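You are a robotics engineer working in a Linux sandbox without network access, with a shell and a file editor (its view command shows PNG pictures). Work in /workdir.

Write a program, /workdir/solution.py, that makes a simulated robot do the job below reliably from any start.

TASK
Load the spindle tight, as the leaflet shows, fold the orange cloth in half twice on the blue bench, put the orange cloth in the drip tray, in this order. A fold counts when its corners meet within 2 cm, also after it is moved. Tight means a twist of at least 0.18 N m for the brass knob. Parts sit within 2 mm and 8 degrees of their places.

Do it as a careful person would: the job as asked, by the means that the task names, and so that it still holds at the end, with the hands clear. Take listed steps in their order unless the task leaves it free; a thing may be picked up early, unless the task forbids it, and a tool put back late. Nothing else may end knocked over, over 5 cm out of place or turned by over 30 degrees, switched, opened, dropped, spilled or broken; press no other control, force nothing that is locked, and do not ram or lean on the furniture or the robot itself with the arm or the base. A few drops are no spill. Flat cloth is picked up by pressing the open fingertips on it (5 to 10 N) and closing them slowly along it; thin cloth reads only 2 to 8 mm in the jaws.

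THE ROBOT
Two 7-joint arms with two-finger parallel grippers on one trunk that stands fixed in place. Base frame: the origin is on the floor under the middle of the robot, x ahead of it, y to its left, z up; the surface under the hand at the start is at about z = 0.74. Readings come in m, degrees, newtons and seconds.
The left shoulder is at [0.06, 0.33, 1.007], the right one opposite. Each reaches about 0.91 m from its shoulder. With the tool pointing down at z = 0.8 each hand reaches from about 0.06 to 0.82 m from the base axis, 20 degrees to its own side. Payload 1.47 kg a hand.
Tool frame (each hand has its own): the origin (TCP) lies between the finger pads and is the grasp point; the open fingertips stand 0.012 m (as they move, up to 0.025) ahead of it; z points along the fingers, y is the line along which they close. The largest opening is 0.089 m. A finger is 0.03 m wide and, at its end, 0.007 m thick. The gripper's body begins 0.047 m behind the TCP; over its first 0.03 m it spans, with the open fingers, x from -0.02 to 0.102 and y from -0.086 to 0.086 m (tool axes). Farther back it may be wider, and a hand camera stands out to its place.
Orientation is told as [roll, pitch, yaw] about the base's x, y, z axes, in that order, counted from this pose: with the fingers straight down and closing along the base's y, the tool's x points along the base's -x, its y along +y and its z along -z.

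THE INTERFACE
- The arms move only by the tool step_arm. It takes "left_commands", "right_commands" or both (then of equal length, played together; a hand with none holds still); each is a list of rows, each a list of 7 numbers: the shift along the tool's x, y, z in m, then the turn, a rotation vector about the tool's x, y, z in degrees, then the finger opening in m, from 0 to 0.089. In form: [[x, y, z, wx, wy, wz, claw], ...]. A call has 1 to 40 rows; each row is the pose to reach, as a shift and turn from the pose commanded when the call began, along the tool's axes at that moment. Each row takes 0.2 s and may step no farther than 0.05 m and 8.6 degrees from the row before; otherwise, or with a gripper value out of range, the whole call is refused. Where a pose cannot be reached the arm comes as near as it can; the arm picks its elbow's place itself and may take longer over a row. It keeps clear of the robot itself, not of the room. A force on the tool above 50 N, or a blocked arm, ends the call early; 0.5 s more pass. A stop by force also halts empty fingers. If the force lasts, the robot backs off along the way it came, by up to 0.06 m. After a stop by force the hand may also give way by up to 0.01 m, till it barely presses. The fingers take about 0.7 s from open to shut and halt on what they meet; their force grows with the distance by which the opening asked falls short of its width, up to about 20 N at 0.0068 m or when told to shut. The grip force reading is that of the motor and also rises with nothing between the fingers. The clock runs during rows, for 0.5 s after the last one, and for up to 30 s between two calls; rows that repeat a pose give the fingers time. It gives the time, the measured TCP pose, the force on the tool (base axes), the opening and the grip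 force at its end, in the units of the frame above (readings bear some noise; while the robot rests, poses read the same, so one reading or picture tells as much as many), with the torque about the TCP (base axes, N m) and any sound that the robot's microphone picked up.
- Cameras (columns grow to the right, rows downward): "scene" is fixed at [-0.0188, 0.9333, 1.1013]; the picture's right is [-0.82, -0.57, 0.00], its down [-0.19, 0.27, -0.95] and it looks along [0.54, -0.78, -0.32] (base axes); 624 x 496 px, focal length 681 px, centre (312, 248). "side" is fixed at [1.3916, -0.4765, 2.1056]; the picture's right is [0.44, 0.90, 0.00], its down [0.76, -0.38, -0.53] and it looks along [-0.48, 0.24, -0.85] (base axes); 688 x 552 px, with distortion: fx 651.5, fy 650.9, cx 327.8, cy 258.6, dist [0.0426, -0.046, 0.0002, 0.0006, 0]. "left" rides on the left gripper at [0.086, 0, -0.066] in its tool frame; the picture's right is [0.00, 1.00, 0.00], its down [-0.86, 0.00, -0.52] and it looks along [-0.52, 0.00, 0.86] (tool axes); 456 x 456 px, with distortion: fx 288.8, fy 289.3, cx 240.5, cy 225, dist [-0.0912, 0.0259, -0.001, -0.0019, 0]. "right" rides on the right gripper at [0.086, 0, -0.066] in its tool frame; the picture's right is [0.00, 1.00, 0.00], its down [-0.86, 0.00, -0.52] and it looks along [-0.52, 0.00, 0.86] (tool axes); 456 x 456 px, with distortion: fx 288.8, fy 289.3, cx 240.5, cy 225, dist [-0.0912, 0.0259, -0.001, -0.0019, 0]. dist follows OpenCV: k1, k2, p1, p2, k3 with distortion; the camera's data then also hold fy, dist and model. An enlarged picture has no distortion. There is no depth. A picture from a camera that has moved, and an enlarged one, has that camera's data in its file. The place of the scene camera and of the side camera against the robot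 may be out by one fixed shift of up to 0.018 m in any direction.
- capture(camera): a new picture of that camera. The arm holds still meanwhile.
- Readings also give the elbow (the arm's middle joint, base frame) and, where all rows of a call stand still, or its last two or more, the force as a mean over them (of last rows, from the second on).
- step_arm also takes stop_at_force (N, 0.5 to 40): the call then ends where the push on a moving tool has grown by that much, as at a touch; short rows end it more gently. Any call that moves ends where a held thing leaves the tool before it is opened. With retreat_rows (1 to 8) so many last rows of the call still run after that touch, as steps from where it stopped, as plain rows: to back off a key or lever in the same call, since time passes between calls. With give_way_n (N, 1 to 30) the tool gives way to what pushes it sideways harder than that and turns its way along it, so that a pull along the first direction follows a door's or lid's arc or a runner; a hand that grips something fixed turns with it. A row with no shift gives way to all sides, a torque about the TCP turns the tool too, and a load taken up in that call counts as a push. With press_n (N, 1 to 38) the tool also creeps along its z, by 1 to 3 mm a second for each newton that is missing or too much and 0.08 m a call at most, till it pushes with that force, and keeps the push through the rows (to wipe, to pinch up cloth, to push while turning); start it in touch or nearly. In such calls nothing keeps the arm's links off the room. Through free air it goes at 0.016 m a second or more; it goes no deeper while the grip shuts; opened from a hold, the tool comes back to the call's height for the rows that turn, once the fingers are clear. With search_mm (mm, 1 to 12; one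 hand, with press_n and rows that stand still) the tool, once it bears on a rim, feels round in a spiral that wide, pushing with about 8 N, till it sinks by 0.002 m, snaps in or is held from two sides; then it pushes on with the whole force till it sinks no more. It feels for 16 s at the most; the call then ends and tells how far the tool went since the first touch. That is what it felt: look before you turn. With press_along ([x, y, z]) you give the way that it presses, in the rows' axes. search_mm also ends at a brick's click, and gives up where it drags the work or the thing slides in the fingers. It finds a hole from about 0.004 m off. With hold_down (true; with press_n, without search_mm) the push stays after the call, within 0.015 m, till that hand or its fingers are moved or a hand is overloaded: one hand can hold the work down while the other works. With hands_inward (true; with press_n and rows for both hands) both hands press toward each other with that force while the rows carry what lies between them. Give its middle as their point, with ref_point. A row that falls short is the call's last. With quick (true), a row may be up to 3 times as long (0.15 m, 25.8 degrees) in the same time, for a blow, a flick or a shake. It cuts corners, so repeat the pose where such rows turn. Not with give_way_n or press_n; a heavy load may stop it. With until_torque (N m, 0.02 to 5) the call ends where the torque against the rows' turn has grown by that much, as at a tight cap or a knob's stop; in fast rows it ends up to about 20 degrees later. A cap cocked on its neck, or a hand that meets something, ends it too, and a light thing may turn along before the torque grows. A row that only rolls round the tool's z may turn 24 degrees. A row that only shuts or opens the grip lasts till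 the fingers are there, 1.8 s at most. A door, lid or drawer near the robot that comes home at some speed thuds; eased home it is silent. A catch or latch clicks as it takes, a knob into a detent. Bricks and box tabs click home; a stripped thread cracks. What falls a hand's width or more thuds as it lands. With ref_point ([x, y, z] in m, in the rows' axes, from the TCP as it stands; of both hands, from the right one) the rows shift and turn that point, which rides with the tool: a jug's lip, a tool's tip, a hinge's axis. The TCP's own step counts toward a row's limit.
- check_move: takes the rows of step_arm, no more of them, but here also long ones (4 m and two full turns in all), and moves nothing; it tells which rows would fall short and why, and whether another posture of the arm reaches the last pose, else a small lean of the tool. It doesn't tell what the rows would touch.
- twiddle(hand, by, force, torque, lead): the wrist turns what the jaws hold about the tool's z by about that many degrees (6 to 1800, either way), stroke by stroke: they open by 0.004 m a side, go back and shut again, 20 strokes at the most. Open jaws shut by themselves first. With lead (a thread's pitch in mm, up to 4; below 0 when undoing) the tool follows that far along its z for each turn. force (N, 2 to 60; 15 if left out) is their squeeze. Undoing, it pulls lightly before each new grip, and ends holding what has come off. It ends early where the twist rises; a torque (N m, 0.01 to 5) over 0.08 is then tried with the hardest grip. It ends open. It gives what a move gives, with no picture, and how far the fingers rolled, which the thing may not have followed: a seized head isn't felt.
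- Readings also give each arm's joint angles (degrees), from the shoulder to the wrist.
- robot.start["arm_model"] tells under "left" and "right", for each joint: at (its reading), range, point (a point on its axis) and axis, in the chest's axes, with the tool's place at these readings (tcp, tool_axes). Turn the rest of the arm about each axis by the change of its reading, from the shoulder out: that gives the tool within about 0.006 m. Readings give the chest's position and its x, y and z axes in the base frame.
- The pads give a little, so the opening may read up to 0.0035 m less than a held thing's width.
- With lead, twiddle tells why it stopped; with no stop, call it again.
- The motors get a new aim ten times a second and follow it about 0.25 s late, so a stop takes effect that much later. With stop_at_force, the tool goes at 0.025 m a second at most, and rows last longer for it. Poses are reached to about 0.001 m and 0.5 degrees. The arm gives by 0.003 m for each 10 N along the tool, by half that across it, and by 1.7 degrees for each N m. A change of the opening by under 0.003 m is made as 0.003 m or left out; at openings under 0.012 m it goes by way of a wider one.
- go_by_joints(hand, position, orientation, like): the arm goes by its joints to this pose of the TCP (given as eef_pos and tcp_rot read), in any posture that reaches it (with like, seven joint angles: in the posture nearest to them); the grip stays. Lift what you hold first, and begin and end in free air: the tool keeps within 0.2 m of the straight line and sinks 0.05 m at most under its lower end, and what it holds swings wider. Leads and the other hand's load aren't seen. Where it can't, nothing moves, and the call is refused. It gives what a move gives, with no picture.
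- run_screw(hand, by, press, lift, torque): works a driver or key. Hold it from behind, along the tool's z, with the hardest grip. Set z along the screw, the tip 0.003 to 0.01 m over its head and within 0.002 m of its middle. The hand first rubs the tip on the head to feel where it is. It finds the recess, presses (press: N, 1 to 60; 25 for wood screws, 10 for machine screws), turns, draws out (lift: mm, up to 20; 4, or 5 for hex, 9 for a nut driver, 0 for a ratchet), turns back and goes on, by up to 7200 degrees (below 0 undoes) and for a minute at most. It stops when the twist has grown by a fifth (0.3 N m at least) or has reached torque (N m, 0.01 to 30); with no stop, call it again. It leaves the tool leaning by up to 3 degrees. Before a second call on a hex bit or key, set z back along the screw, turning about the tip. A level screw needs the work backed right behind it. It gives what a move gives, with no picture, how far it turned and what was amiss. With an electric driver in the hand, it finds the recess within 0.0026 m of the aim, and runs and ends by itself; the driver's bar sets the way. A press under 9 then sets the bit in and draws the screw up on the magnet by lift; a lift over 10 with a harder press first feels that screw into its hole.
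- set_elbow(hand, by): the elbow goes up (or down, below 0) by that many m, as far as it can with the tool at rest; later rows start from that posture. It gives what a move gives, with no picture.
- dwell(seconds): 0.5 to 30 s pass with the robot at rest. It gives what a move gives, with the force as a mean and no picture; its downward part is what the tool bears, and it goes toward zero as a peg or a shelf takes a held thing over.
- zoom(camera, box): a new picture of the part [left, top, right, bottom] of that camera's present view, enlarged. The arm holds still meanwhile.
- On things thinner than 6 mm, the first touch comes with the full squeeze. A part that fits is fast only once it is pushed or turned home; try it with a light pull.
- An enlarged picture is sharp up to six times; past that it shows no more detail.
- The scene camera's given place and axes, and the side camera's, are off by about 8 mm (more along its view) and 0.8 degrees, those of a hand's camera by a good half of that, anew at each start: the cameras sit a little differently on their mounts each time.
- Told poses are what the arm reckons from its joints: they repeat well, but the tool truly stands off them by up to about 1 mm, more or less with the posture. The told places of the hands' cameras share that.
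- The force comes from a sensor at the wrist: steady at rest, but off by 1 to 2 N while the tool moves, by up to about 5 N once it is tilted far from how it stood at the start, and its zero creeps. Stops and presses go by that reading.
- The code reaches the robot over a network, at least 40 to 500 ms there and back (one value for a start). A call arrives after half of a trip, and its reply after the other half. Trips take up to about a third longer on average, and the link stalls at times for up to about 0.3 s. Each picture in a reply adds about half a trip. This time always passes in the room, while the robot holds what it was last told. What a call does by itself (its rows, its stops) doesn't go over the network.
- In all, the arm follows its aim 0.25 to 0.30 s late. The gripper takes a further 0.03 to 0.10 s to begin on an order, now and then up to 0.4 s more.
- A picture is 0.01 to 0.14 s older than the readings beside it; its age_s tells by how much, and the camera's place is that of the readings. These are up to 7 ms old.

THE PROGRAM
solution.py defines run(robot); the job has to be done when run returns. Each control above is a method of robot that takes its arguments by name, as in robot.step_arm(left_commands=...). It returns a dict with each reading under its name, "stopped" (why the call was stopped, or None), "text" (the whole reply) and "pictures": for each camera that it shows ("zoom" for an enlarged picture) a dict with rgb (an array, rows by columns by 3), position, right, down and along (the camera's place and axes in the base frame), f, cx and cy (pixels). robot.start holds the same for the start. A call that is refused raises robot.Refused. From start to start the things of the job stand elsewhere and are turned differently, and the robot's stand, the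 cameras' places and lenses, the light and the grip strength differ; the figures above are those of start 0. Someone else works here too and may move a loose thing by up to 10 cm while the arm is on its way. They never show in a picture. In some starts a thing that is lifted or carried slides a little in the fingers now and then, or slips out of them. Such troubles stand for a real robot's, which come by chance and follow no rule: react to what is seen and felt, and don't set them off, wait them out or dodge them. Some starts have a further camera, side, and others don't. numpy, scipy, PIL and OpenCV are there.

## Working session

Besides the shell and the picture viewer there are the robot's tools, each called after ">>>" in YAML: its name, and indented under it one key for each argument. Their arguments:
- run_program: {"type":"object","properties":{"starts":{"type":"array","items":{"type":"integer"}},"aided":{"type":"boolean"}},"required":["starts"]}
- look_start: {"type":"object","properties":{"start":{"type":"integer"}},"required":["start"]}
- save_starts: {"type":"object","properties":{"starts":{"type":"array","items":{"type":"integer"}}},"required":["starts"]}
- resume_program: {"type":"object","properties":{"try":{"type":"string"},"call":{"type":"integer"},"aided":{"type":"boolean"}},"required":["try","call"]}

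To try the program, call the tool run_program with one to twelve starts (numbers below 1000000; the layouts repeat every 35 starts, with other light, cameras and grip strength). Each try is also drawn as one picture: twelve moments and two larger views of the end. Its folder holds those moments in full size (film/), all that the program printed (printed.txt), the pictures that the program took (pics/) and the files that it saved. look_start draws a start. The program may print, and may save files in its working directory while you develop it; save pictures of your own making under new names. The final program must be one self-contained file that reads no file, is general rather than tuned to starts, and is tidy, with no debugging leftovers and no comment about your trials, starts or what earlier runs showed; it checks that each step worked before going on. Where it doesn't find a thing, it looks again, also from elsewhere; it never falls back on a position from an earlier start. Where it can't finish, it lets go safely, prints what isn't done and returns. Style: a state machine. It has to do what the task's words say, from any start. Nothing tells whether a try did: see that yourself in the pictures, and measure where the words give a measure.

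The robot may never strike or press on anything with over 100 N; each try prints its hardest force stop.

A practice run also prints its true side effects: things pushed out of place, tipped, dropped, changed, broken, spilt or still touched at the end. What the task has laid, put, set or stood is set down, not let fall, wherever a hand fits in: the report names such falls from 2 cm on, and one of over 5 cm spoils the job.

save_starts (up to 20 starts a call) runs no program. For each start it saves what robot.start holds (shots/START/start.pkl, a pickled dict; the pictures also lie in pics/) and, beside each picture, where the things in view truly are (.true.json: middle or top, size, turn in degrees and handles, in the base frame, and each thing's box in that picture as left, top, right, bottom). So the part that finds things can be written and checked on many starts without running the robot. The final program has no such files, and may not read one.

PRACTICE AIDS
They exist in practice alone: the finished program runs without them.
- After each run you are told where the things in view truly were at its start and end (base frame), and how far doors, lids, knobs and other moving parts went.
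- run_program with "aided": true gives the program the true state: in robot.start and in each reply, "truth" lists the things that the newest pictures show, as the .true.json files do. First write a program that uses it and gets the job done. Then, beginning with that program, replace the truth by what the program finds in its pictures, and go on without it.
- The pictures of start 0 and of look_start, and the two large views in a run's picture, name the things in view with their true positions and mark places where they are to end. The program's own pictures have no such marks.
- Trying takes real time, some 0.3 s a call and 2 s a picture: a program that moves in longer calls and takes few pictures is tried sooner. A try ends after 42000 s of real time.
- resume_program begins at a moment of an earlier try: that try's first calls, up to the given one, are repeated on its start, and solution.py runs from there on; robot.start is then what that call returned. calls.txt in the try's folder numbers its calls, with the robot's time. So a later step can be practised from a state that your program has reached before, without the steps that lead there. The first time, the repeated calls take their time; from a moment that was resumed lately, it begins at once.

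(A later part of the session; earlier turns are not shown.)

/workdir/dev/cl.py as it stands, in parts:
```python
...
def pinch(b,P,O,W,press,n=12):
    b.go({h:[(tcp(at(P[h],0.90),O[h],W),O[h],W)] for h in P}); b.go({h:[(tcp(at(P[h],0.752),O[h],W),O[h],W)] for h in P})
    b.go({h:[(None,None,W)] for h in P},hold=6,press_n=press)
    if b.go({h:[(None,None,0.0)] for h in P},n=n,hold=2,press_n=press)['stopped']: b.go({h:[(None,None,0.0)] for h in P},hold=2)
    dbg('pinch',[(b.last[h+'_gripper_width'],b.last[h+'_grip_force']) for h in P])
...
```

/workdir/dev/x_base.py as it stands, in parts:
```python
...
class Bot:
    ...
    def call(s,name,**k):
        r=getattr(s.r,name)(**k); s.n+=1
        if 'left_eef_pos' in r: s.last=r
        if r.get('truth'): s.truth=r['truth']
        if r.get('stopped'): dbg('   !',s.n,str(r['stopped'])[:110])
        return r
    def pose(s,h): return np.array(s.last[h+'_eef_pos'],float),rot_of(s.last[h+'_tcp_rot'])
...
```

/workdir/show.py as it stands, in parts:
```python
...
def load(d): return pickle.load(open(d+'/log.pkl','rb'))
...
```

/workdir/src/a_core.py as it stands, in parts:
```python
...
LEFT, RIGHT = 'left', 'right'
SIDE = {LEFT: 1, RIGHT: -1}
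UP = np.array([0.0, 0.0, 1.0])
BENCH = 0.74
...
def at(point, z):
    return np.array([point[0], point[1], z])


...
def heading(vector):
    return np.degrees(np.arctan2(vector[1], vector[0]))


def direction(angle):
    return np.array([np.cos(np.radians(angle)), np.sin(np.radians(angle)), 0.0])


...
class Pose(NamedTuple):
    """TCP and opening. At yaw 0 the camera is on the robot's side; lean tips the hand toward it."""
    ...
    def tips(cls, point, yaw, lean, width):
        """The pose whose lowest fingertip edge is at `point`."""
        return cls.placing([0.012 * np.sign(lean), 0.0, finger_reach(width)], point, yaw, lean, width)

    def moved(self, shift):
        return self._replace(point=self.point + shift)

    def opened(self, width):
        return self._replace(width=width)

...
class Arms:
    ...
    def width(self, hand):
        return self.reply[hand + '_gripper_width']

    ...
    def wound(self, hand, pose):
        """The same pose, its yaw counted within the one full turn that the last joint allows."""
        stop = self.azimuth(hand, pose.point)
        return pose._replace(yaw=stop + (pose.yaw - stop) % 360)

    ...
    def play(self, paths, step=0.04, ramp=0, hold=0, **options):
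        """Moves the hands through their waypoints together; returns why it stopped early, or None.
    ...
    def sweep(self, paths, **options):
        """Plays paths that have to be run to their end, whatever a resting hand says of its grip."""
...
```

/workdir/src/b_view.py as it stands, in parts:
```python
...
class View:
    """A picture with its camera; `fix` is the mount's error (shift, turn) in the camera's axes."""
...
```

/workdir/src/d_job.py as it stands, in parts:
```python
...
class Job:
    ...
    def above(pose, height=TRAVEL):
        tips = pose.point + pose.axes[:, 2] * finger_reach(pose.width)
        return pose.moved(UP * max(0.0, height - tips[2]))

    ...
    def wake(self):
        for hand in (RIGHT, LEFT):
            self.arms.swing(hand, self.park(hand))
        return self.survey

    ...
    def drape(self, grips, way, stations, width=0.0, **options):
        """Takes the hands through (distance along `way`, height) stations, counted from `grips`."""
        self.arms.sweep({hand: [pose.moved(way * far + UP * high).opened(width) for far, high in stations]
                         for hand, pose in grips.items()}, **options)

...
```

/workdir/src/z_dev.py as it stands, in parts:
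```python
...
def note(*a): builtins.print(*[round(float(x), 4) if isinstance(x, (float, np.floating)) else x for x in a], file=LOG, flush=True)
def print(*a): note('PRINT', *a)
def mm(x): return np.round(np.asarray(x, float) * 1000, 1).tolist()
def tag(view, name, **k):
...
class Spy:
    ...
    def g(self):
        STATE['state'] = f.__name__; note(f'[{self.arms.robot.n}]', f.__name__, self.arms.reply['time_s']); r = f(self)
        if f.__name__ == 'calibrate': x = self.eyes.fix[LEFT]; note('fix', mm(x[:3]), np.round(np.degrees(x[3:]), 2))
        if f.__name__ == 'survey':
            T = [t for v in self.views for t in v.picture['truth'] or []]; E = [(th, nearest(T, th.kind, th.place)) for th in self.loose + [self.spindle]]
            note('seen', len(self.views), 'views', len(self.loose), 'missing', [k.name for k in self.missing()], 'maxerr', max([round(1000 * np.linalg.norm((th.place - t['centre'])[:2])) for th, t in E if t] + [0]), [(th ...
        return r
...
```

>>> run_program:
  starts: [413,370,114,316,334,1,7,52,61,83,105,138]
  aided: true

```text
start 413: the program ran to its end; ended at 45 s after 21 calls; force stops 0; side effects: none; picture: runs/095_start413/film.png
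truly, at the start (base frame, m): dipping spindle middle [0.468, 0.16, 0.795], turned -137.0 degrees; white spacer middle [0.455, 0.373, 0.747], turned -92.0 degrees; large stator middle [0.364, 0.342, 0.75], turned -133.0 degrees; white spacer middle [0.392, 0.241, 0.747], turned 40.0 degrees; medium stator middle [0.563, 0.316, 0.748], turned -68.0 degrees; white spacer middle [0.253, 0.128, 0.747], turned 50.0 degrees; small stator middle [0.566, 0.452, 0.747], turned -155.0 degrees; brass knob middle [0.27, 0.24, 0.751], turned -23.0 degrees; orange cloth middle [0.426, -0.094, 0.741], its own corners [[0.264, 0.036, 0.741], [0.291, -0.252, 0.741], [0.588, -0.224, 0.741], [0.558, 0.058, 0.741]], 100% lying open; blue bench top [0.55, -0.05, 0.74], turned -90.0 degrees; drip tray top [0.461, -0.418, 0.744], turned -124.0 degrees; leaflet middle [0.719, 0.276, 0.873], turned -87.0 degrees; drip tray middle [0.461, -0.418, 0.75], turned -124.0 degrees
truly, at the end (base frame, m): dipping spindle middle [0.468, 0.16, 0.795], turned -137.0 degrees; white spacer middle [0.455, 0.373, 0.747], turned -92.0 degrees; large stator middle [0.364, 0.342, 0.75], turned -133.0 degrees; white spacer middle [0.392, 0.241, 0.747], turned 40.0 degrees; medium stator middle [0.563, 0.316, 0.748], turned -68.0 degrees; white spacer middle [0.253, 0.128, 0.747], turned 50.0 degrees; small stator middle [0.566, 0.452, 0.747], turned -155.0 degrees; brass knob middle [0.27, 0.24, 0.751], turned -23.0 degrees; orange cloth middle [0.454, -0.091, 0.741], its own corners [[0.507, 0.064, 0.741], [0.534, -0.234, 0.741], [0.536, -0.232, 0.742], [0.509, 0.058, 0.742]], 51% lying open; blue bench top [0.55, -0.05, 0.74], turned -90.0 degrees; drip tray top [0.461, -0.418, 0.744], turned -124.0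 degrees; drip tray middle [0.461, -0.418, 0.75], turned -124.0 degrees; leaflet middle [0.719, 0.276, 0.873], turned -87.0 degrees

start 370: the program ran to its end; ended at 41 s after 21 calls; force stops 0; side effects: none; picture: runs/095_start370/film.png
truly, at the start (base frame, m): dipping spindle middle [0.682, 0.153, 0.795], turned -80.0 degrees; white spacer middle [0.337, 0.172, 0.747], turned -120.0 degrees; large stator middle [0.591, 0.235, 0.75], turned 23.0 degrees; white spacer middle [0.541, 0.46, 0.747], turned 130.0 degrees; medium stator middle [0.485, 0.159, 0.748], turned -96.0 degrees; white spacer middle [0.401, 0.308, 0.747], turned 27.0 degrees; small stator middle [0.488, 0.284, 0.747], turned 22.0 degrees; brass knob middle [0.416, 0.426, 0.751], turned -52.0 degrees; orange cloth middle [0.504, -0.062, 0.741], its own corners [[0.331, 0.053, 0.741], [0.385, -0.231, 0.741], [0.677, -0.176, 0.741], [0.622, 0.102, 0.741]], 100% lying open; blue bench top [0.65, -0.05, 0.74], turned -90.0 degrees; drip tray top [0.613, -0.353, 0.744], turned -77.0 degrees; drip tray middle [0.613, -0.353, 0.75], turned -77.0 degrees
truly, at the end (base frame, m): dipping spindle middle [0.682, 0.153, 0.795], turned -80.0 degrees; white spacer middle [0.337, 0.172, 0.747], turned -120.0 degrees; large stator middle [0.591, 0.235, 0.75], turned 23.0 degrees; white spacer middle [0.541, 0.46, 0.747], turned 130.0 degrees; medium stator middle [0.485, 0.159, 0.748], turned -96.0 degrees; white spacer middle [0.401, 0.308, 0.747], turned 27.0 degrees; small stator middle [0.488, 0.284, 0.747], turned 22.0 degrees; brass knob middle [0.416, 0.426, 0.751], turned -52.0 degrees; orange cloth middle [0.47, -0.067, 0.742], its own corners [[0.51, 0.092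, 0.741], [0.563, -0.201, 0.741], [0.565, -0.201, 0.743], [0.513, 0.086, 0.743]], 52% lying open; blue bench top [0.65, -0.05, 0.74], turned -90.0 degrees; drip tray top [0.613, -0.353, 0.744], turned -77.0 degrees; drip tray middle [0.613, -0.353, 0.75], turned -77.0 degrees

start 114: the program ran to its end; ended at 47 s after 21 calls; force stops 0; side effects: none; picture: runs/095_start114/film.png
truly, at the start (base frame, m): dipping spindle middle [0.57, 0.218, 0.795], turned 51.0 degrees; white spacer middle [0.45, 0.308, 0.747], turned -107.0 degrees; large stator middle [0.606, 0.063, 0.75], turned 178.0 degrees; white spacer middle [0.272, 0.135, 0.747], turned 5.0 degrees; medium stator middle [0.525, 0.111, 0.748], turned -61.0 degrees; white spacer middle [0.394, 0.151, 0.747], turned -33.0 degrees; small stator middle [0.293, 0.409, 0.747], turned -172.0 degrees; brass knob middle [0.436, 0.223, 0.751], turned -91.0 degrees; orange cloth middle [0.445, -0.127, 0.741], its own corners [[0.322, 0.04, 0.741], [0.275, -0.245, 0.741], [0.568, -0.294, 0.741], [0.612, -0.014, 0.741]], 100% lying open; blue bench top [0.55, -0.1, 0.74], turned -90.0 degrees; drip tray top [0.415, -0.487, 0.744], turned -55.0 degrees; leaflet middle [0.756, 0.149, 0.873], turned -93.0 degrees; drip tray middle [0.415, -0.487, 0.75], turned -55.0 degrees
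truly, at the end (base frame, m): dipping spindle middle [0.57, 0.218, 0.795], turned 51.0 degrees; white spacer middle [0.45, 0.308, 0.747], turned -107.0 degrees; large stator middle [0.606, 0.063, 0.75], turned 178.0 degrees; white spacer middle [0.272, 0.135, 0.747], turned 5.0 degrees; medium stator middle [0.525, 0.111, 0.748], turned -61.0 degrees; white spacer middle [0.394, 0.151, 0.747], turned -33.0 degrees; small stator middle [0.293, 0.409, 0.747], turned -172.0 degrees; brass knob middle [0.436, 0.223, 0.751], turned -91.0 degrees; orange cloth middle [0.44, -0.114, 0.743], its own corners [[0.471, 0.049, 0.741], [0.507, -0.247, 0.741], [0.511, -0.273, 0.741], [0.534, 0.015, 0.741]], 55% lying open; blue bench top [0.55, -0.1, 0.74], turned -90.0 degrees; drip tray top [0.415, -0.487, 0.744], turned -55.0 degrees; drip tray middle [0.415, -0.487, 0.75], turned -55.0 degrees; leaflet middle [0.756, 0.149, 0.873], turned -93.0 degrees

start 316: the program ran to its end; ended at 51 s after 21 calls; force stops 0; side effects: none; picture: runs/095_start316/film.png
truly, at the start (base frame, m): dipping spindle middle [0.522, 0.353, 0.795], turned 2.0 degrees; white spacer middle [0.336, 0.17, 0.747], turned -94.0 degrees; large stator middle [0.546, 0.117, 0.75], turned 91.0 degrees; white spacer middle [0.568, 0.232, 0.747], turned -135.0 degrees; medium stator middle [0.338, 0.302, 0.748], turned 107.0 degrees; white spacer middle [0.568, 0.186, 0.747], turned 140.0 degrees; small stator middle [0.482, 0.198, 0.747], turned -11.0 degrees; brass knob middle [0.38, 0.07, 0.751], turned -130.0 degrees; orange cloth middle [0.428, -0.146, 0.741], its own corners [[0.296, 0.014, 0.741], [0.265, -0.273, 0.741], [0.561, -0.305, 0.741], [0.588, -0.023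, 0.741]], 100% lying open; blue bench top [0.55, -0.1, 0.74], turned -90.0 degrees; drip tray top [0.444, -0.431, 0.744], turned -88.0 degrees; drip tray middle [0.444, -0.431, 0.75], turned -88.0 degrees; leaflet middle [0.757, 0.189, 0.873], turned -96.0 degrees
truly, at the end (base frame, m): dipping spindle middle [0.522, 0.353, 0.795], turned 2.0 degrees; white spacer middle [0.336, 0.17, 0.747], turned -94.0 degrees; large stator middle [0.546, 0.117, 0.75], turned 91.0 degrees; white spacer middle [0.568, 0.232, 0.747], turned -135.0 degrees; medium stator middle [0.338, 0.302, 0.748], turned 107.0 degrees; white spacer middle [0.568, 0.186, 0.747], turned 140.0 degrees; small stator middle [0.482, 0.198, 0.747], turned -11.0 degrees; brass knob middle [0.38, 0.07, 0.751], turned -130.0 degrees; orange cloth middle [0.459, -0.149, 0.741], its own corners [[0.54, -0.006, 0.741], [0.512, -0.303, 0.741], [0.514, -0.302, 0.742], [0.54, -0.013, 0.743]], 52% lying open; blue bench top [0.55, -0.1, 0.74], turned -90.0 degrees; drip tray top [0.444, -0.431, 0.744], turned -88.0 degrees; drip tray middle [0.444, -0.431, 0.75], turned -88.0 degrees; leaflet middle [0.757, 0.189, 0.873], turned -96.0 degrees

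start 334: the program ran to its end; ended at 44 s after 20 calls; force stops 0; side effects: none; picture: runs/095_start334/film.png
truly, at the start (base frame, m): dipping spindle middle [0.552, 0.345, 0.795], turned -31.0 degrees; white spacer middle [0.428, 0.45, 0.747], turned -173.0 degrees; large stator middle [0.554, 0.221, 0.75], turned 4.0 degrees; white spacer middle [0.427, 0.33, 0.747], turned 79.0 degrees; medium stator middle [0.512, 0.141, 0.748], turned 178.0 degrees; white spacer middle [0.399, 0.29, 0.747], turned 179.0 degrees; small stator middle [0.394, 0.194, 0.747], turned -18.0 degrees; brass knob middle [0.389, 0.139, 0.751], turned 68.0 degrees; orange cloth middle [0.556, -0.073, 0.741], its own corners [[0.41, 0.074, 0.741], [0.405, -0.215, 0.741], [0.703, -0.22, 0.741], [0.704, 0.064, 0.741]], 100% lying open; blue bench top [0.65, -0.05, 0.74], turned -90.0 degrees; drip tray top [0.508, -0.403, 0.744], turned -87.0 degrees; leaflet middle [0.844, 0.235, 0.873], turned -99.0 degrees
truly, at the end (base frame, m): dipping spindle middle [0.552, 0.345, 0.795], turned -31.0 degrees; white spacer middle [0.428, 0.45, 0.747], turned -173.0 degrees; large stator middle [0.554, 0.221, 0.75], turned 4.0 degrees; white spacer middle [0.427, 0.33, 0.747], turned 79.0 degrees; medium stator middle [0.512, 0.141, 0.748], turned 178.0 degrees; white spacer middle [0.399, 0.29, 0.747], turned 179.0 degrees; small stator middle [0.394, 0.194, 0.747], turned -18.0 degrees; brass knob middle [0.389, 0.139, 0.751], turned 68.0 degrees; orange cloth middle [0.487, -0.07, 0.741], its own corners [[0.557, 0.078, 0.741], [0.552, -0.22, 0.741], [0.555, -0.219, 0.742], [0.557, 0.072, 0.743]], 51% lying open; blue bench top [0.65, -0.05, 0.74], turned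 -90.0 degrees; drip tray top [0.508, -0.403, 0.744], turned -87.0 degrees; drip tray middle [0.508, -0.403, 0.75], turned -87.0 degrees

start 1: the program ran to its end; ended at 46 s after 21 calls; force stops 0; side effects: none; picture: runs/095_start1/film.png
truly, at the start (base frame, m): dipping spindle middle [0.522, 0.353, 0.795], turned 2.0 degrees; white spacer middle [0.336, 0.17, 0.747], turned -94.0 degrees; large stator middle [0.546, 0.117, 0.75], turned 91.0 degrees; white spacer middle [0.568, 0.232, 0.747], turned -135.0 degrees; medium stator middle [0.338, 0.302, 0.748], turned 107.0 degrees; white spacer middle [0.568, 0.186, 0.747], turned 140.0 degrees; small stator middle [0.482, 0.198, 0.747], turned -11.0 degrees; brass knob middle [0.38, 0.07, 0.751], turned -130.0 degrees; orange cloth middle [0.428, -0.146, 0.741], its own corners [[0.296, 0.014, 0.741], [0.265, -0.273, 0.741], [0.561, -0.305, 0.741], [0.588, -0.023, 0.741]], 100% lying open; blue bench top [0.55, -0.1, 0.74], turned -90.0 degrees; drip tray top [0.444, -0.431, 0.744], turned -88.0 degrees; drip tray middle [0.444, -0.431, 0.75], turned -88.0 degrees
truly, at the end (base frame, m): dipping spindle middle [0.522, 0.353, 0.795], turned 2.0 degrees; white spacer middle [0.336, 0.17, 0.747], turned -94.0 degrees; large stator middle [0.546, 0.117, 0.75], turned 91.0 degrees; white spacer middle [0.568, 0.232, 0.747], turned -135.0 degrees; medium stator middle [0.338, 0.302, 0.748], turned 107.0 degrees; white spacer middle [0.568, 0.186, 0.747], turned 140.0 degrees; small stator middle [0.482, 0.198, 0.747], turned -11.0 degrees; brass knob middle [0.38, 0.07, 0.751], turned -130.0 degrees; orange cloth middle [0.426, -0.135, 0.743], its own corners [[0.448,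 0.03, 0.741], [0.497, -0.264, 0.741], [0.501, -0.293, 0.741], [0.516, -0.004, 0.741]], 56% lying open; blue bench top [0.55, -0.1, 0.74], turned -90.0 degrees; drip tray top [0.444, -0.431, 0.744], turned -88.0 degrees; drip tray middle [0.444, -0.431, 0.75], turned -88.0 degrees; leaflet middle [0.757, 0.189, 0.873], turned -96.0 degrees

start 7: the program ran to its end; ended at 50 s after 21 calls; force stops 0; side effects: none; picture: runs/095_start7/film.png
truly, at the start (base frame, m): dipping spindle middle [0.499, 0.163, 0.795], turned -7.0 degrees; white spacer middle [0.421, 0.426, 0.747], turned -90.0 degrees; large stator middle [0.613, 0.157, 0.75], turned -47.0 degrees; white spacer middle [0.367, 0.436, 0.747], turned -107.0 degrees; medium stator middle [0.432, 0.353, 0.748], turned 52.0 degrees; white spacer middle [0.553, 0.239, 0.747], turned -25.0 degrees; small stator middle [0.504, 0.276, 0.747], turned -84.0 degrees; brass knob middle [0.339, 0.141, 0.751], turned -92.0 degrees; orange cloth middle [0.542, -0.066, 0.741], its own corners [[0.383, 0.067, 0.741], [0.404, -0.221, 0.741], [0.701, -0.199, 0.741], [0.677, 0.083, 0.741]], 100% lying open; blue bench top [0.65, -0.05, 0.74], turned -90.0 degrees; drip tray top [0.496, -0.378, 0.744], turned -91.0 degrees; drip tray middle [0.496, -0.378, 0.75], turned -91.0 degrees; leaflet middle [0.818, 0.284, 0.873], turned -86.0 degrees
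truly, at the end (base frame, m): dipping spindle middle [0.499, 0.163, 0.795], turned -7.0 degrees; white spacer middle [0.421, 0.426, 0.747], turned -90.0 degrees; large stator middle [0.613, 0.157, 0.75], turned -47.0 degrees; white spacer middle [0.367, 0.436, 0.747], turned -107.0 degrees; medium stator middle [0.432, 0.353, 0.748], turned 52.0 degrees; white spacer middle [0.553, 0.239, 0.747], turned -25.0 degrees; small stator middle [0.504, 0.276, 0.747], turned -84.0 degrees; brass knob middle [0.339, 0.141, 0.751], turned -92.0 degrees; orange cloth middle [0.472, -0.069, 0.742], its own corners [[0.525, 0.085, 0.741], [0.553, -0.211, 0.741], [0.556, -0.21, 0.742], [0.527, 0.079, 0.743]], 52% lying open; blue bench top [0.65, -0.05, 0.74], turned -90.0 degrees; drip tray top [0.496, -0.378, 0.744], turned -91.0 degrees; drip tray middle [0.496, -0.378, 0.75], turned -91.0 degrees

start 52: the program ran to its end; ended at 41 s after 21 calls; force stops 0; side effects: none; picture: runs/095_start52/film.png
truly, at the start (base frame, m): dipping spindle middle [0.519, 0.294, 0.795], turned -88.0 degrees; white spacer middle [0.462, 0.075, 0.747], turned -61.0 degrees; large stator middle [0.433, 0.187, 0.75], turned 111.0 degrees; white spacer middle [0.454, 0.12, 0.747], turned -148.0 degrees; medium stator middle [0.579, 0.168, 0.748], turned 136.0 degrees; white spacer middle [0.569, 0.079, 0.747], turned 19.0 degrees; small stator middle [0.368, 0.433, 0.747], turned -110.0 degrees; brass knob middle [0.64, 0.362, 0.751], turned 78.0 degrees; orange cloth middle [0.551, -0.1, 0.741], its own corners [[0.393, 0.035, 0.741], [0.412, -0.254, 0.741], [0.709, -0.234, 0.741], [0.688, 0.049, 0.741]], 100% lying open; blue bench top [0.65, -0.1, 0.74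], turned -90.0 degrees; drip tray top [0.479, -0.386, 0.744], turned -85.0 degrees; drip tray middle [0.479, -0.386, 0.75], turned -85.0 degrees
truly, at the end (base frame, m): dipping spindle middle [0.519, 0.294, 0.795], turned -88.0 degrees; white spacer middle [0.462, 0.075, 0.747], turned -61.0 degrees; large stator middle [0.433, 0.187, 0.75], turned 111.0 degrees; white spacer middle [0.454, 0.12, 0.747], turned -148.0 degrees; medium stator middle [0.579, 0.168, 0.748], turned 136.0 degrees; white spacer middle [0.569, 0.079, 0.747], turned 19.0 degrees; small stator middle [0.368, 0.433, 0.747], turned -110.0 degrees; brass knob middle [0.64, 0.362, 0.751], turned 78.0 degrees; orange cloth middle [0.48, -0.103, 0.741], its own corners [[0.538, 0.05, 0.741], [0.557, -0.247, 0.741], [0.559, -0.246, 0.742], [0.539, 0.043, 0.743]], 52% lying open; blue bench top [0.65, -0.1, 0.74], turned -90.0 degrees; drip tray top [0.479, -0.386, 0.744], turned -85.0 degrees; drip tray middle [0.479, -0.386, 0.75], turned -85.0 degrees

start 61: the program ran to its end; ended at 43 s after 21 calls; force stops 0; side effects: none; picture: runs/095_start61/film.png
truly, at the start (base frame, m): dipping spindle middle [0.593, 0.109, 0.795], turned -146.0 degrees; white spacer middle [0.559, 0.201, 0.747], turned 96.0 degrees; large stator middle [0.471, 0.25, 0.75], turned -134.0 degrees; white spacer middle [0.48, 0.145, 0.747], turned -62.0 degrees; medium stator middle [0.63, 0.276, 0.748], turned -77.0 degrees; white spacer middle [0.401, 0.242, 0.747], turned 39.0 degrees; small stator middle [0.402, 0.151, 0.747], turned 98.0 degrees; brass knob middle [0.351, 0.421, 0.751], turned -159.0 degrees; orange cloth middle [0.502, -0.145, 0.741], its own corners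 [[0.347, -0.007, 0.741], [0.36, -0.296, 0.741], [0.658, -0.282, 0.741], [0.641, 0.001, 0.741]], 100% lying open; blue bench top [0.6, -0.1, 0.74], turned -90.0 degrees; drip tray top [0.414, -0.419, 0.744], turned -97.0 degrees; drip tray middle [0.414, -0.419, 0.75], turned -97.0 degrees; leaflet middle [0.798, 0.203, 0.873], turned -84.0 degrees
truly, at the end (base frame, m): dipping spindle middle [0.593, 0.109, 0.795], turned -146.0 degrees; white spacer middle [0.559, 0.201, 0.747], turned 96.0 degrees; large stator middle [0.471, 0.25, 0.75], turned -134.0 degrees; white spacer middle [0.48, 0.145, 0.747], turned -62.0 degrees; medium stator middle [0.63, 0.276, 0.748], turned -77.0 degrees; white spacer middle [0.401, 0.242, 0.747], turned 39.0 degrees; small stator middle [0.402, 0.151, 0.747], turned 98.0 degrees; brass knob middle [0.351, 0.421, 0.751], turned -159.0 degrees; orange cloth middle [0.471, -0.144, 0.741], its own corners [[0.529, 0.009, 0.741], [0.547, -0.288, 0.741], [0.549, -0.287, 0.742], [0.53, 0.003, 0.743]], 52% lying open; blue bench top [0.6, -0.1, 0.74], turned -90.0 degrees; drip tray top [0.414, -0.419, 0.744], turned -97.0 degrees; drip tray middle [0.414, -0.419, 0.75], turned -97.0 degrees

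start 83: the program ran to its end; ended at 46 s after 21 calls; force stops 0; side effects: none; picture: runs/095_start83/film.png
truly, at the start (base frame, m): dipping spindle middle [0.447, 0.276, 0.795], turned 151.0 degrees; white spacer middle [0.467, 0.374, 0.747], turned -138.0 degrees; large stator middle [0.618, 0.401, 0.75], turned -42.0 degrees; white spacer middle [0.349, 0.121, 0.747], turned -111.0 degrees; medium stator middle [0.41, 0.485, 0.748], turned 115.0 degrees; white spacer middle [0.63, 0.31, 0.747], turned 86.0 degrees; small stator middle [0.372, 0.392, 0.747], turned 37.0 degrees; brass knob middle [0.614, 0.508, 0.751], turned -74.0 degrees; orange cloth middle [0.549, 0.045, 0.741], its own corners [[0.439, 0.221, 0.741], [0.37, -0.06, 0.741], [0.66, -0.131, 0.741], [0.724, 0.146, 0.741]], 100% lying open; blue bench top [0.65, 0.05, 0.74], turned -90.0 degrees; drip tray top [0.55, -0.312, 0.744], turned -82.0 degrees; drip tray middle [0.55, -0.312, 0.75], turned -82.0 degrees
truly, at the end (base frame, m): dipping spindle middle [0.447, 0.277, 0.795], turned 150.0 degrees; white spacer middle [0.467, 0.374, 0.747], turned -138.0 degrees; large stator middle [0.618, 0.401, 0.75], turned -42.0 degrees; white spacer middle [0.349, 0.121, 0.747], turned -111.0 degrees; medium stator middle [0.41, 0.485, 0.748], turned 115.0 degrees; white spacer middle [0.63, 0.31, 0.747], turned 86.0 degrees; small stator middle [0.372, 0.392, 0.747], turned 37.0 degrees; brass knob middle [0.614, 0.508, 0.751], turned -74.0 degrees; orange cloth middle [0.482, 0.065, 0.741], its own corners [[0.578, 0.197, 0.741], [0.517, -0.095, 0.741], [0.52, -0.094, 0.742], [0.577, 0.191, 0.743]], 52% lying open; blue bench top [0.65, 0.05, 0.74], turned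 -90.0 degrees; drip tray top [0.55, -0.312, 0.744], turned -82.0 degrees; drip tray middle [0.55, -0.312, 0.75], turned -82.0 degrees; leaflet middle [0.855, 0.346, 0.873], turned -97.0 degrees

start 105: the program ran to its end; ended at 44 s after 21 calls; force stops 0; side effects: none; picture: runs/095_start105/film.png
truly, at the start (base frame, m): dipping spindle middle [0.558, 0.13, 0.795], turned -176.0 degrees; white spacer middle [0.641, 0.12, 0.747], turned -160.0 degrees; large stator middle [0.415, 0.253, 0.75], turned 59.0 degrees; white spacer middle [0.626, 0.206, 0.747], turned 55.0 degrees; medium stator middle [0.47, 0.134, 0.748], turned 82.0 degrees; white spacer middle [0.566, 0.404, 0.747], turned -103.0 degrees; small stator middle [0.426, 0.331, 0.747], turned -12.0 degrees; brass knob middle [0.355, 0.401, 0.751], turned -77.0 degrees; orange cloth middle [0.455, -0.135, 0.741], its own corners [[0.314, 0.017, 0.741], [0.299, -0.271, 0.741], [0.596, -0.287, 0.741], [0.608, -0.004, 0.741]], 100% lying open; blue bench top [0.6, -0.1, 0.74], turned -90.0 degrees; drip tray top [0.495, -0.453, 0.744], turned -82.0 degrees; leaflet middle [0.816, 0.261, 0.873], turned -89.0 degrees; drip tray middle [0.495, -0.453, 0.75], turned -82.0 degrees
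truly, at the end (base frame, m): dipping spindle middle [0.558, 0.13, 0.795], turned -176.0 degrees; white spacer middle [0.641, 0.12, 0.747], turned -160.0 degrees; large stator middle [0.415, 0.253, 0.75], turned 59.0 degrees; white spacer middle [0.626, 0.206, 0.747], turned 55.0 degrees; medium stator middle [0.47, 0.134, 0.748], turned 82.0 degrees; white spacer middle [0.566, 0.404, 0.747], turned -103.0 degrees; small stator middle [0.426, 0.331, 0.747], turned -12.0 degrees; brass knob middle [0.355, 0.401, 0.751], turned -77.0 degrees; orange cloth middle [0.472, -0.134, 0.742], its own corners [[0.545, 0.013, 0.741], [0.534, -0.285, 0.741], [0.538, -0.284, 0.742], [0.546, 0.007, 0.743]], 52% lying open; blue bench top [0.6, -0.1, 0.74], turned -90.0 degrees; drip tray top [0.495, -0.453, 0.744], turned -82.0 degrees; drip tray middle [0.495, -0.453, 0.75], turned -82.0 degrees

start 138: the program ran to its end; ended at 46 s after 21 calls; force stops 0; side effects: none; picture: runs/095_start138/film.png
truly, at the start (base frame, m): dipping spindle middle [0.535, 0.353, 0.795], turned 107.0 degrees; white spacer middle [0.4, 0.38, 0.747], turned 149.0 degrees; large stator middle [0.541, 0.251, 0.75], turned 124.0 degrees; white spacer middle [0.259, 0.32, 0.747], turned -22.0 degrees; medium stator middle [0.312, 0.308, 0.748], turned -92.0 degrees; white spacer middle [0.563, 0.179, 0.747], turned -107.0 degrees; small stator middle [0.31, 0.148, 0.747], turned 67.0 degrees; brass knob middle [0.372, 0.29, 0.751], turned 34.0 degrees; orange cloth middle [0.443, -0.077, 0.741], its own corners [[0.295, 0.068, 0.741], [0.293, -0.22, 0.741], [0.591, -0.222, 0.741], [0.59, 0.061, 0.741]], 98% lying open; blue bench top [0.55, -0.05, 0.74], turned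 -90.0 degrees; drip tray top [0.387, -0.427, 0.744], turned -94.0 degrees; leaflet middle [0.731, 0.254, 0.873], turned -93.0 degrees; drip tray middle [0.387, -0.427, 0.75], turned -94.0 degrees
truly, at the end (base frame, m): dipping spindle middle [0.535, 0.353, 0.795], turned 107.0 degrees; white spacer middle [0.4, 0.38, 0.747], turned 149.0 degrees; large stator middle [0.541, 0.251, 0.75], turned 124.0 degrees; white spacer middle [0.259, 0.32, 0.747], turned -22.0 degrees; medium stator middle [0.312, 0.308, 0.748], turned -92.0 degrees; white spacer middle [0.563, 0.179, 0.747], turned -107.0 degrees; small stator middle [0.31, 0.148, 0.747], turned 67.0 degrees; brass knob middle [0.372, 0.29, 0.751], turned 34.0 degrees; orange cloth middle [0.472, -0.077, 0.742], its own corners [[0.54, 0.072, 0.741], [0.537, -0.226, 0.741], [0.54, -0.225, 0.742], [0.542, 0.066, 0.742]], 51% lying open; blue bench top [0.55, -0.05, 0.74], turned -90.0 degrees; drip tray top [0.387, -0.427, 0.744], turned -94.0 degrees; drip tray middle [0.387, -0.427, 0.75], turned -94.0 degrees; leaflet middle [0.731, 0.254, 0.873], turned -93.0 degrees
```

```bash
cd /workdir; grep "^I \|rror\|Trouble" runs/095_*/dbg.txt | sed 's/runs.095_start\([0-9]*\).dbg.txt:\(.*\)/\2 @\1/' | sort -k2 -n
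```

```text
I -2 l w 2.3 F 0.4 out -2 hem 19 22 laid -2 6 @7
I -2 l w 2.4 F 1.4 out -2 hem 20 23 laid -1 6 @413
I -2 l w 2.4 F 1.9 out -4 hem 20 22 laid -1 6 @83
I -2 r w 2.3 F 3.4 out -12 hem 22 20 laid -8 -25 @114
I -2 r w 2.4 F 2.4 out -2 hem 19 20 laid -2 1 @316
I 4 l w 2.3 F 2.0 out 4 hem 20 22 laid -1 6 @105
I 4 l w 2.4 F 1.5 out 2 hem 19 21 laid -1 7 @52
I 4 r w 2.3 F 2.4 out 2 hem 19 20 laid -3 1 @138
I 10 l w 2.4 F 2.4 out 8 hem 20 22 laid -1 7 @316
I 10 l w 2.6 F 0.6 out 9 hem 19 21 laid -2 6 @370
I 10 r w 2.3 F 0.6 out 9 hem 19 20 laid -3 1 @7
I 10 r w 2.3 F 1.8 out 9 hem 19 20 laid -4 1 @105
I 10 r w 2.4 F 2.0 out 8 hem 19 19 laid -2 2 @413
I 16 l w 2.2 F 1.4 out 15 hem 19 21 laid -1 6 @61
I 16 l w 2.3 F 2.4 out 16 hem 21 23 laid -2 6 @138
I 16 l w 2.4 F 1.2 out 13 hem 19 21 laid 0 6 @334
I 21 l w 2.3 F 2.6 out 27 hem 62 22 laid -71 26 @1
I 21 l w 2.3 F 3.5 out 28 hem 62 22 laid -68 23 @114
I 27 r w 2.2 F 0.9 out 26 hem 19 19 laid -2 1 @61
I 27 r w 2.3 F 1.9 out 17 hem 19 19 laid -7 -28 @1
I 27 r w 2.4 F 0.8 out 26 hem 19 19 laid -3 1 @334
I 27 r w 2.4 F 2.2 out 25 hem 18 19 laid -2 1 @52
I 27 r w 2.6 F 0.5 out 27 hem 18 19 laid -2 0 @370
I 27 r w 2.8 F 2.3 out 26 hem 19 19 laid -3 2 @83
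```

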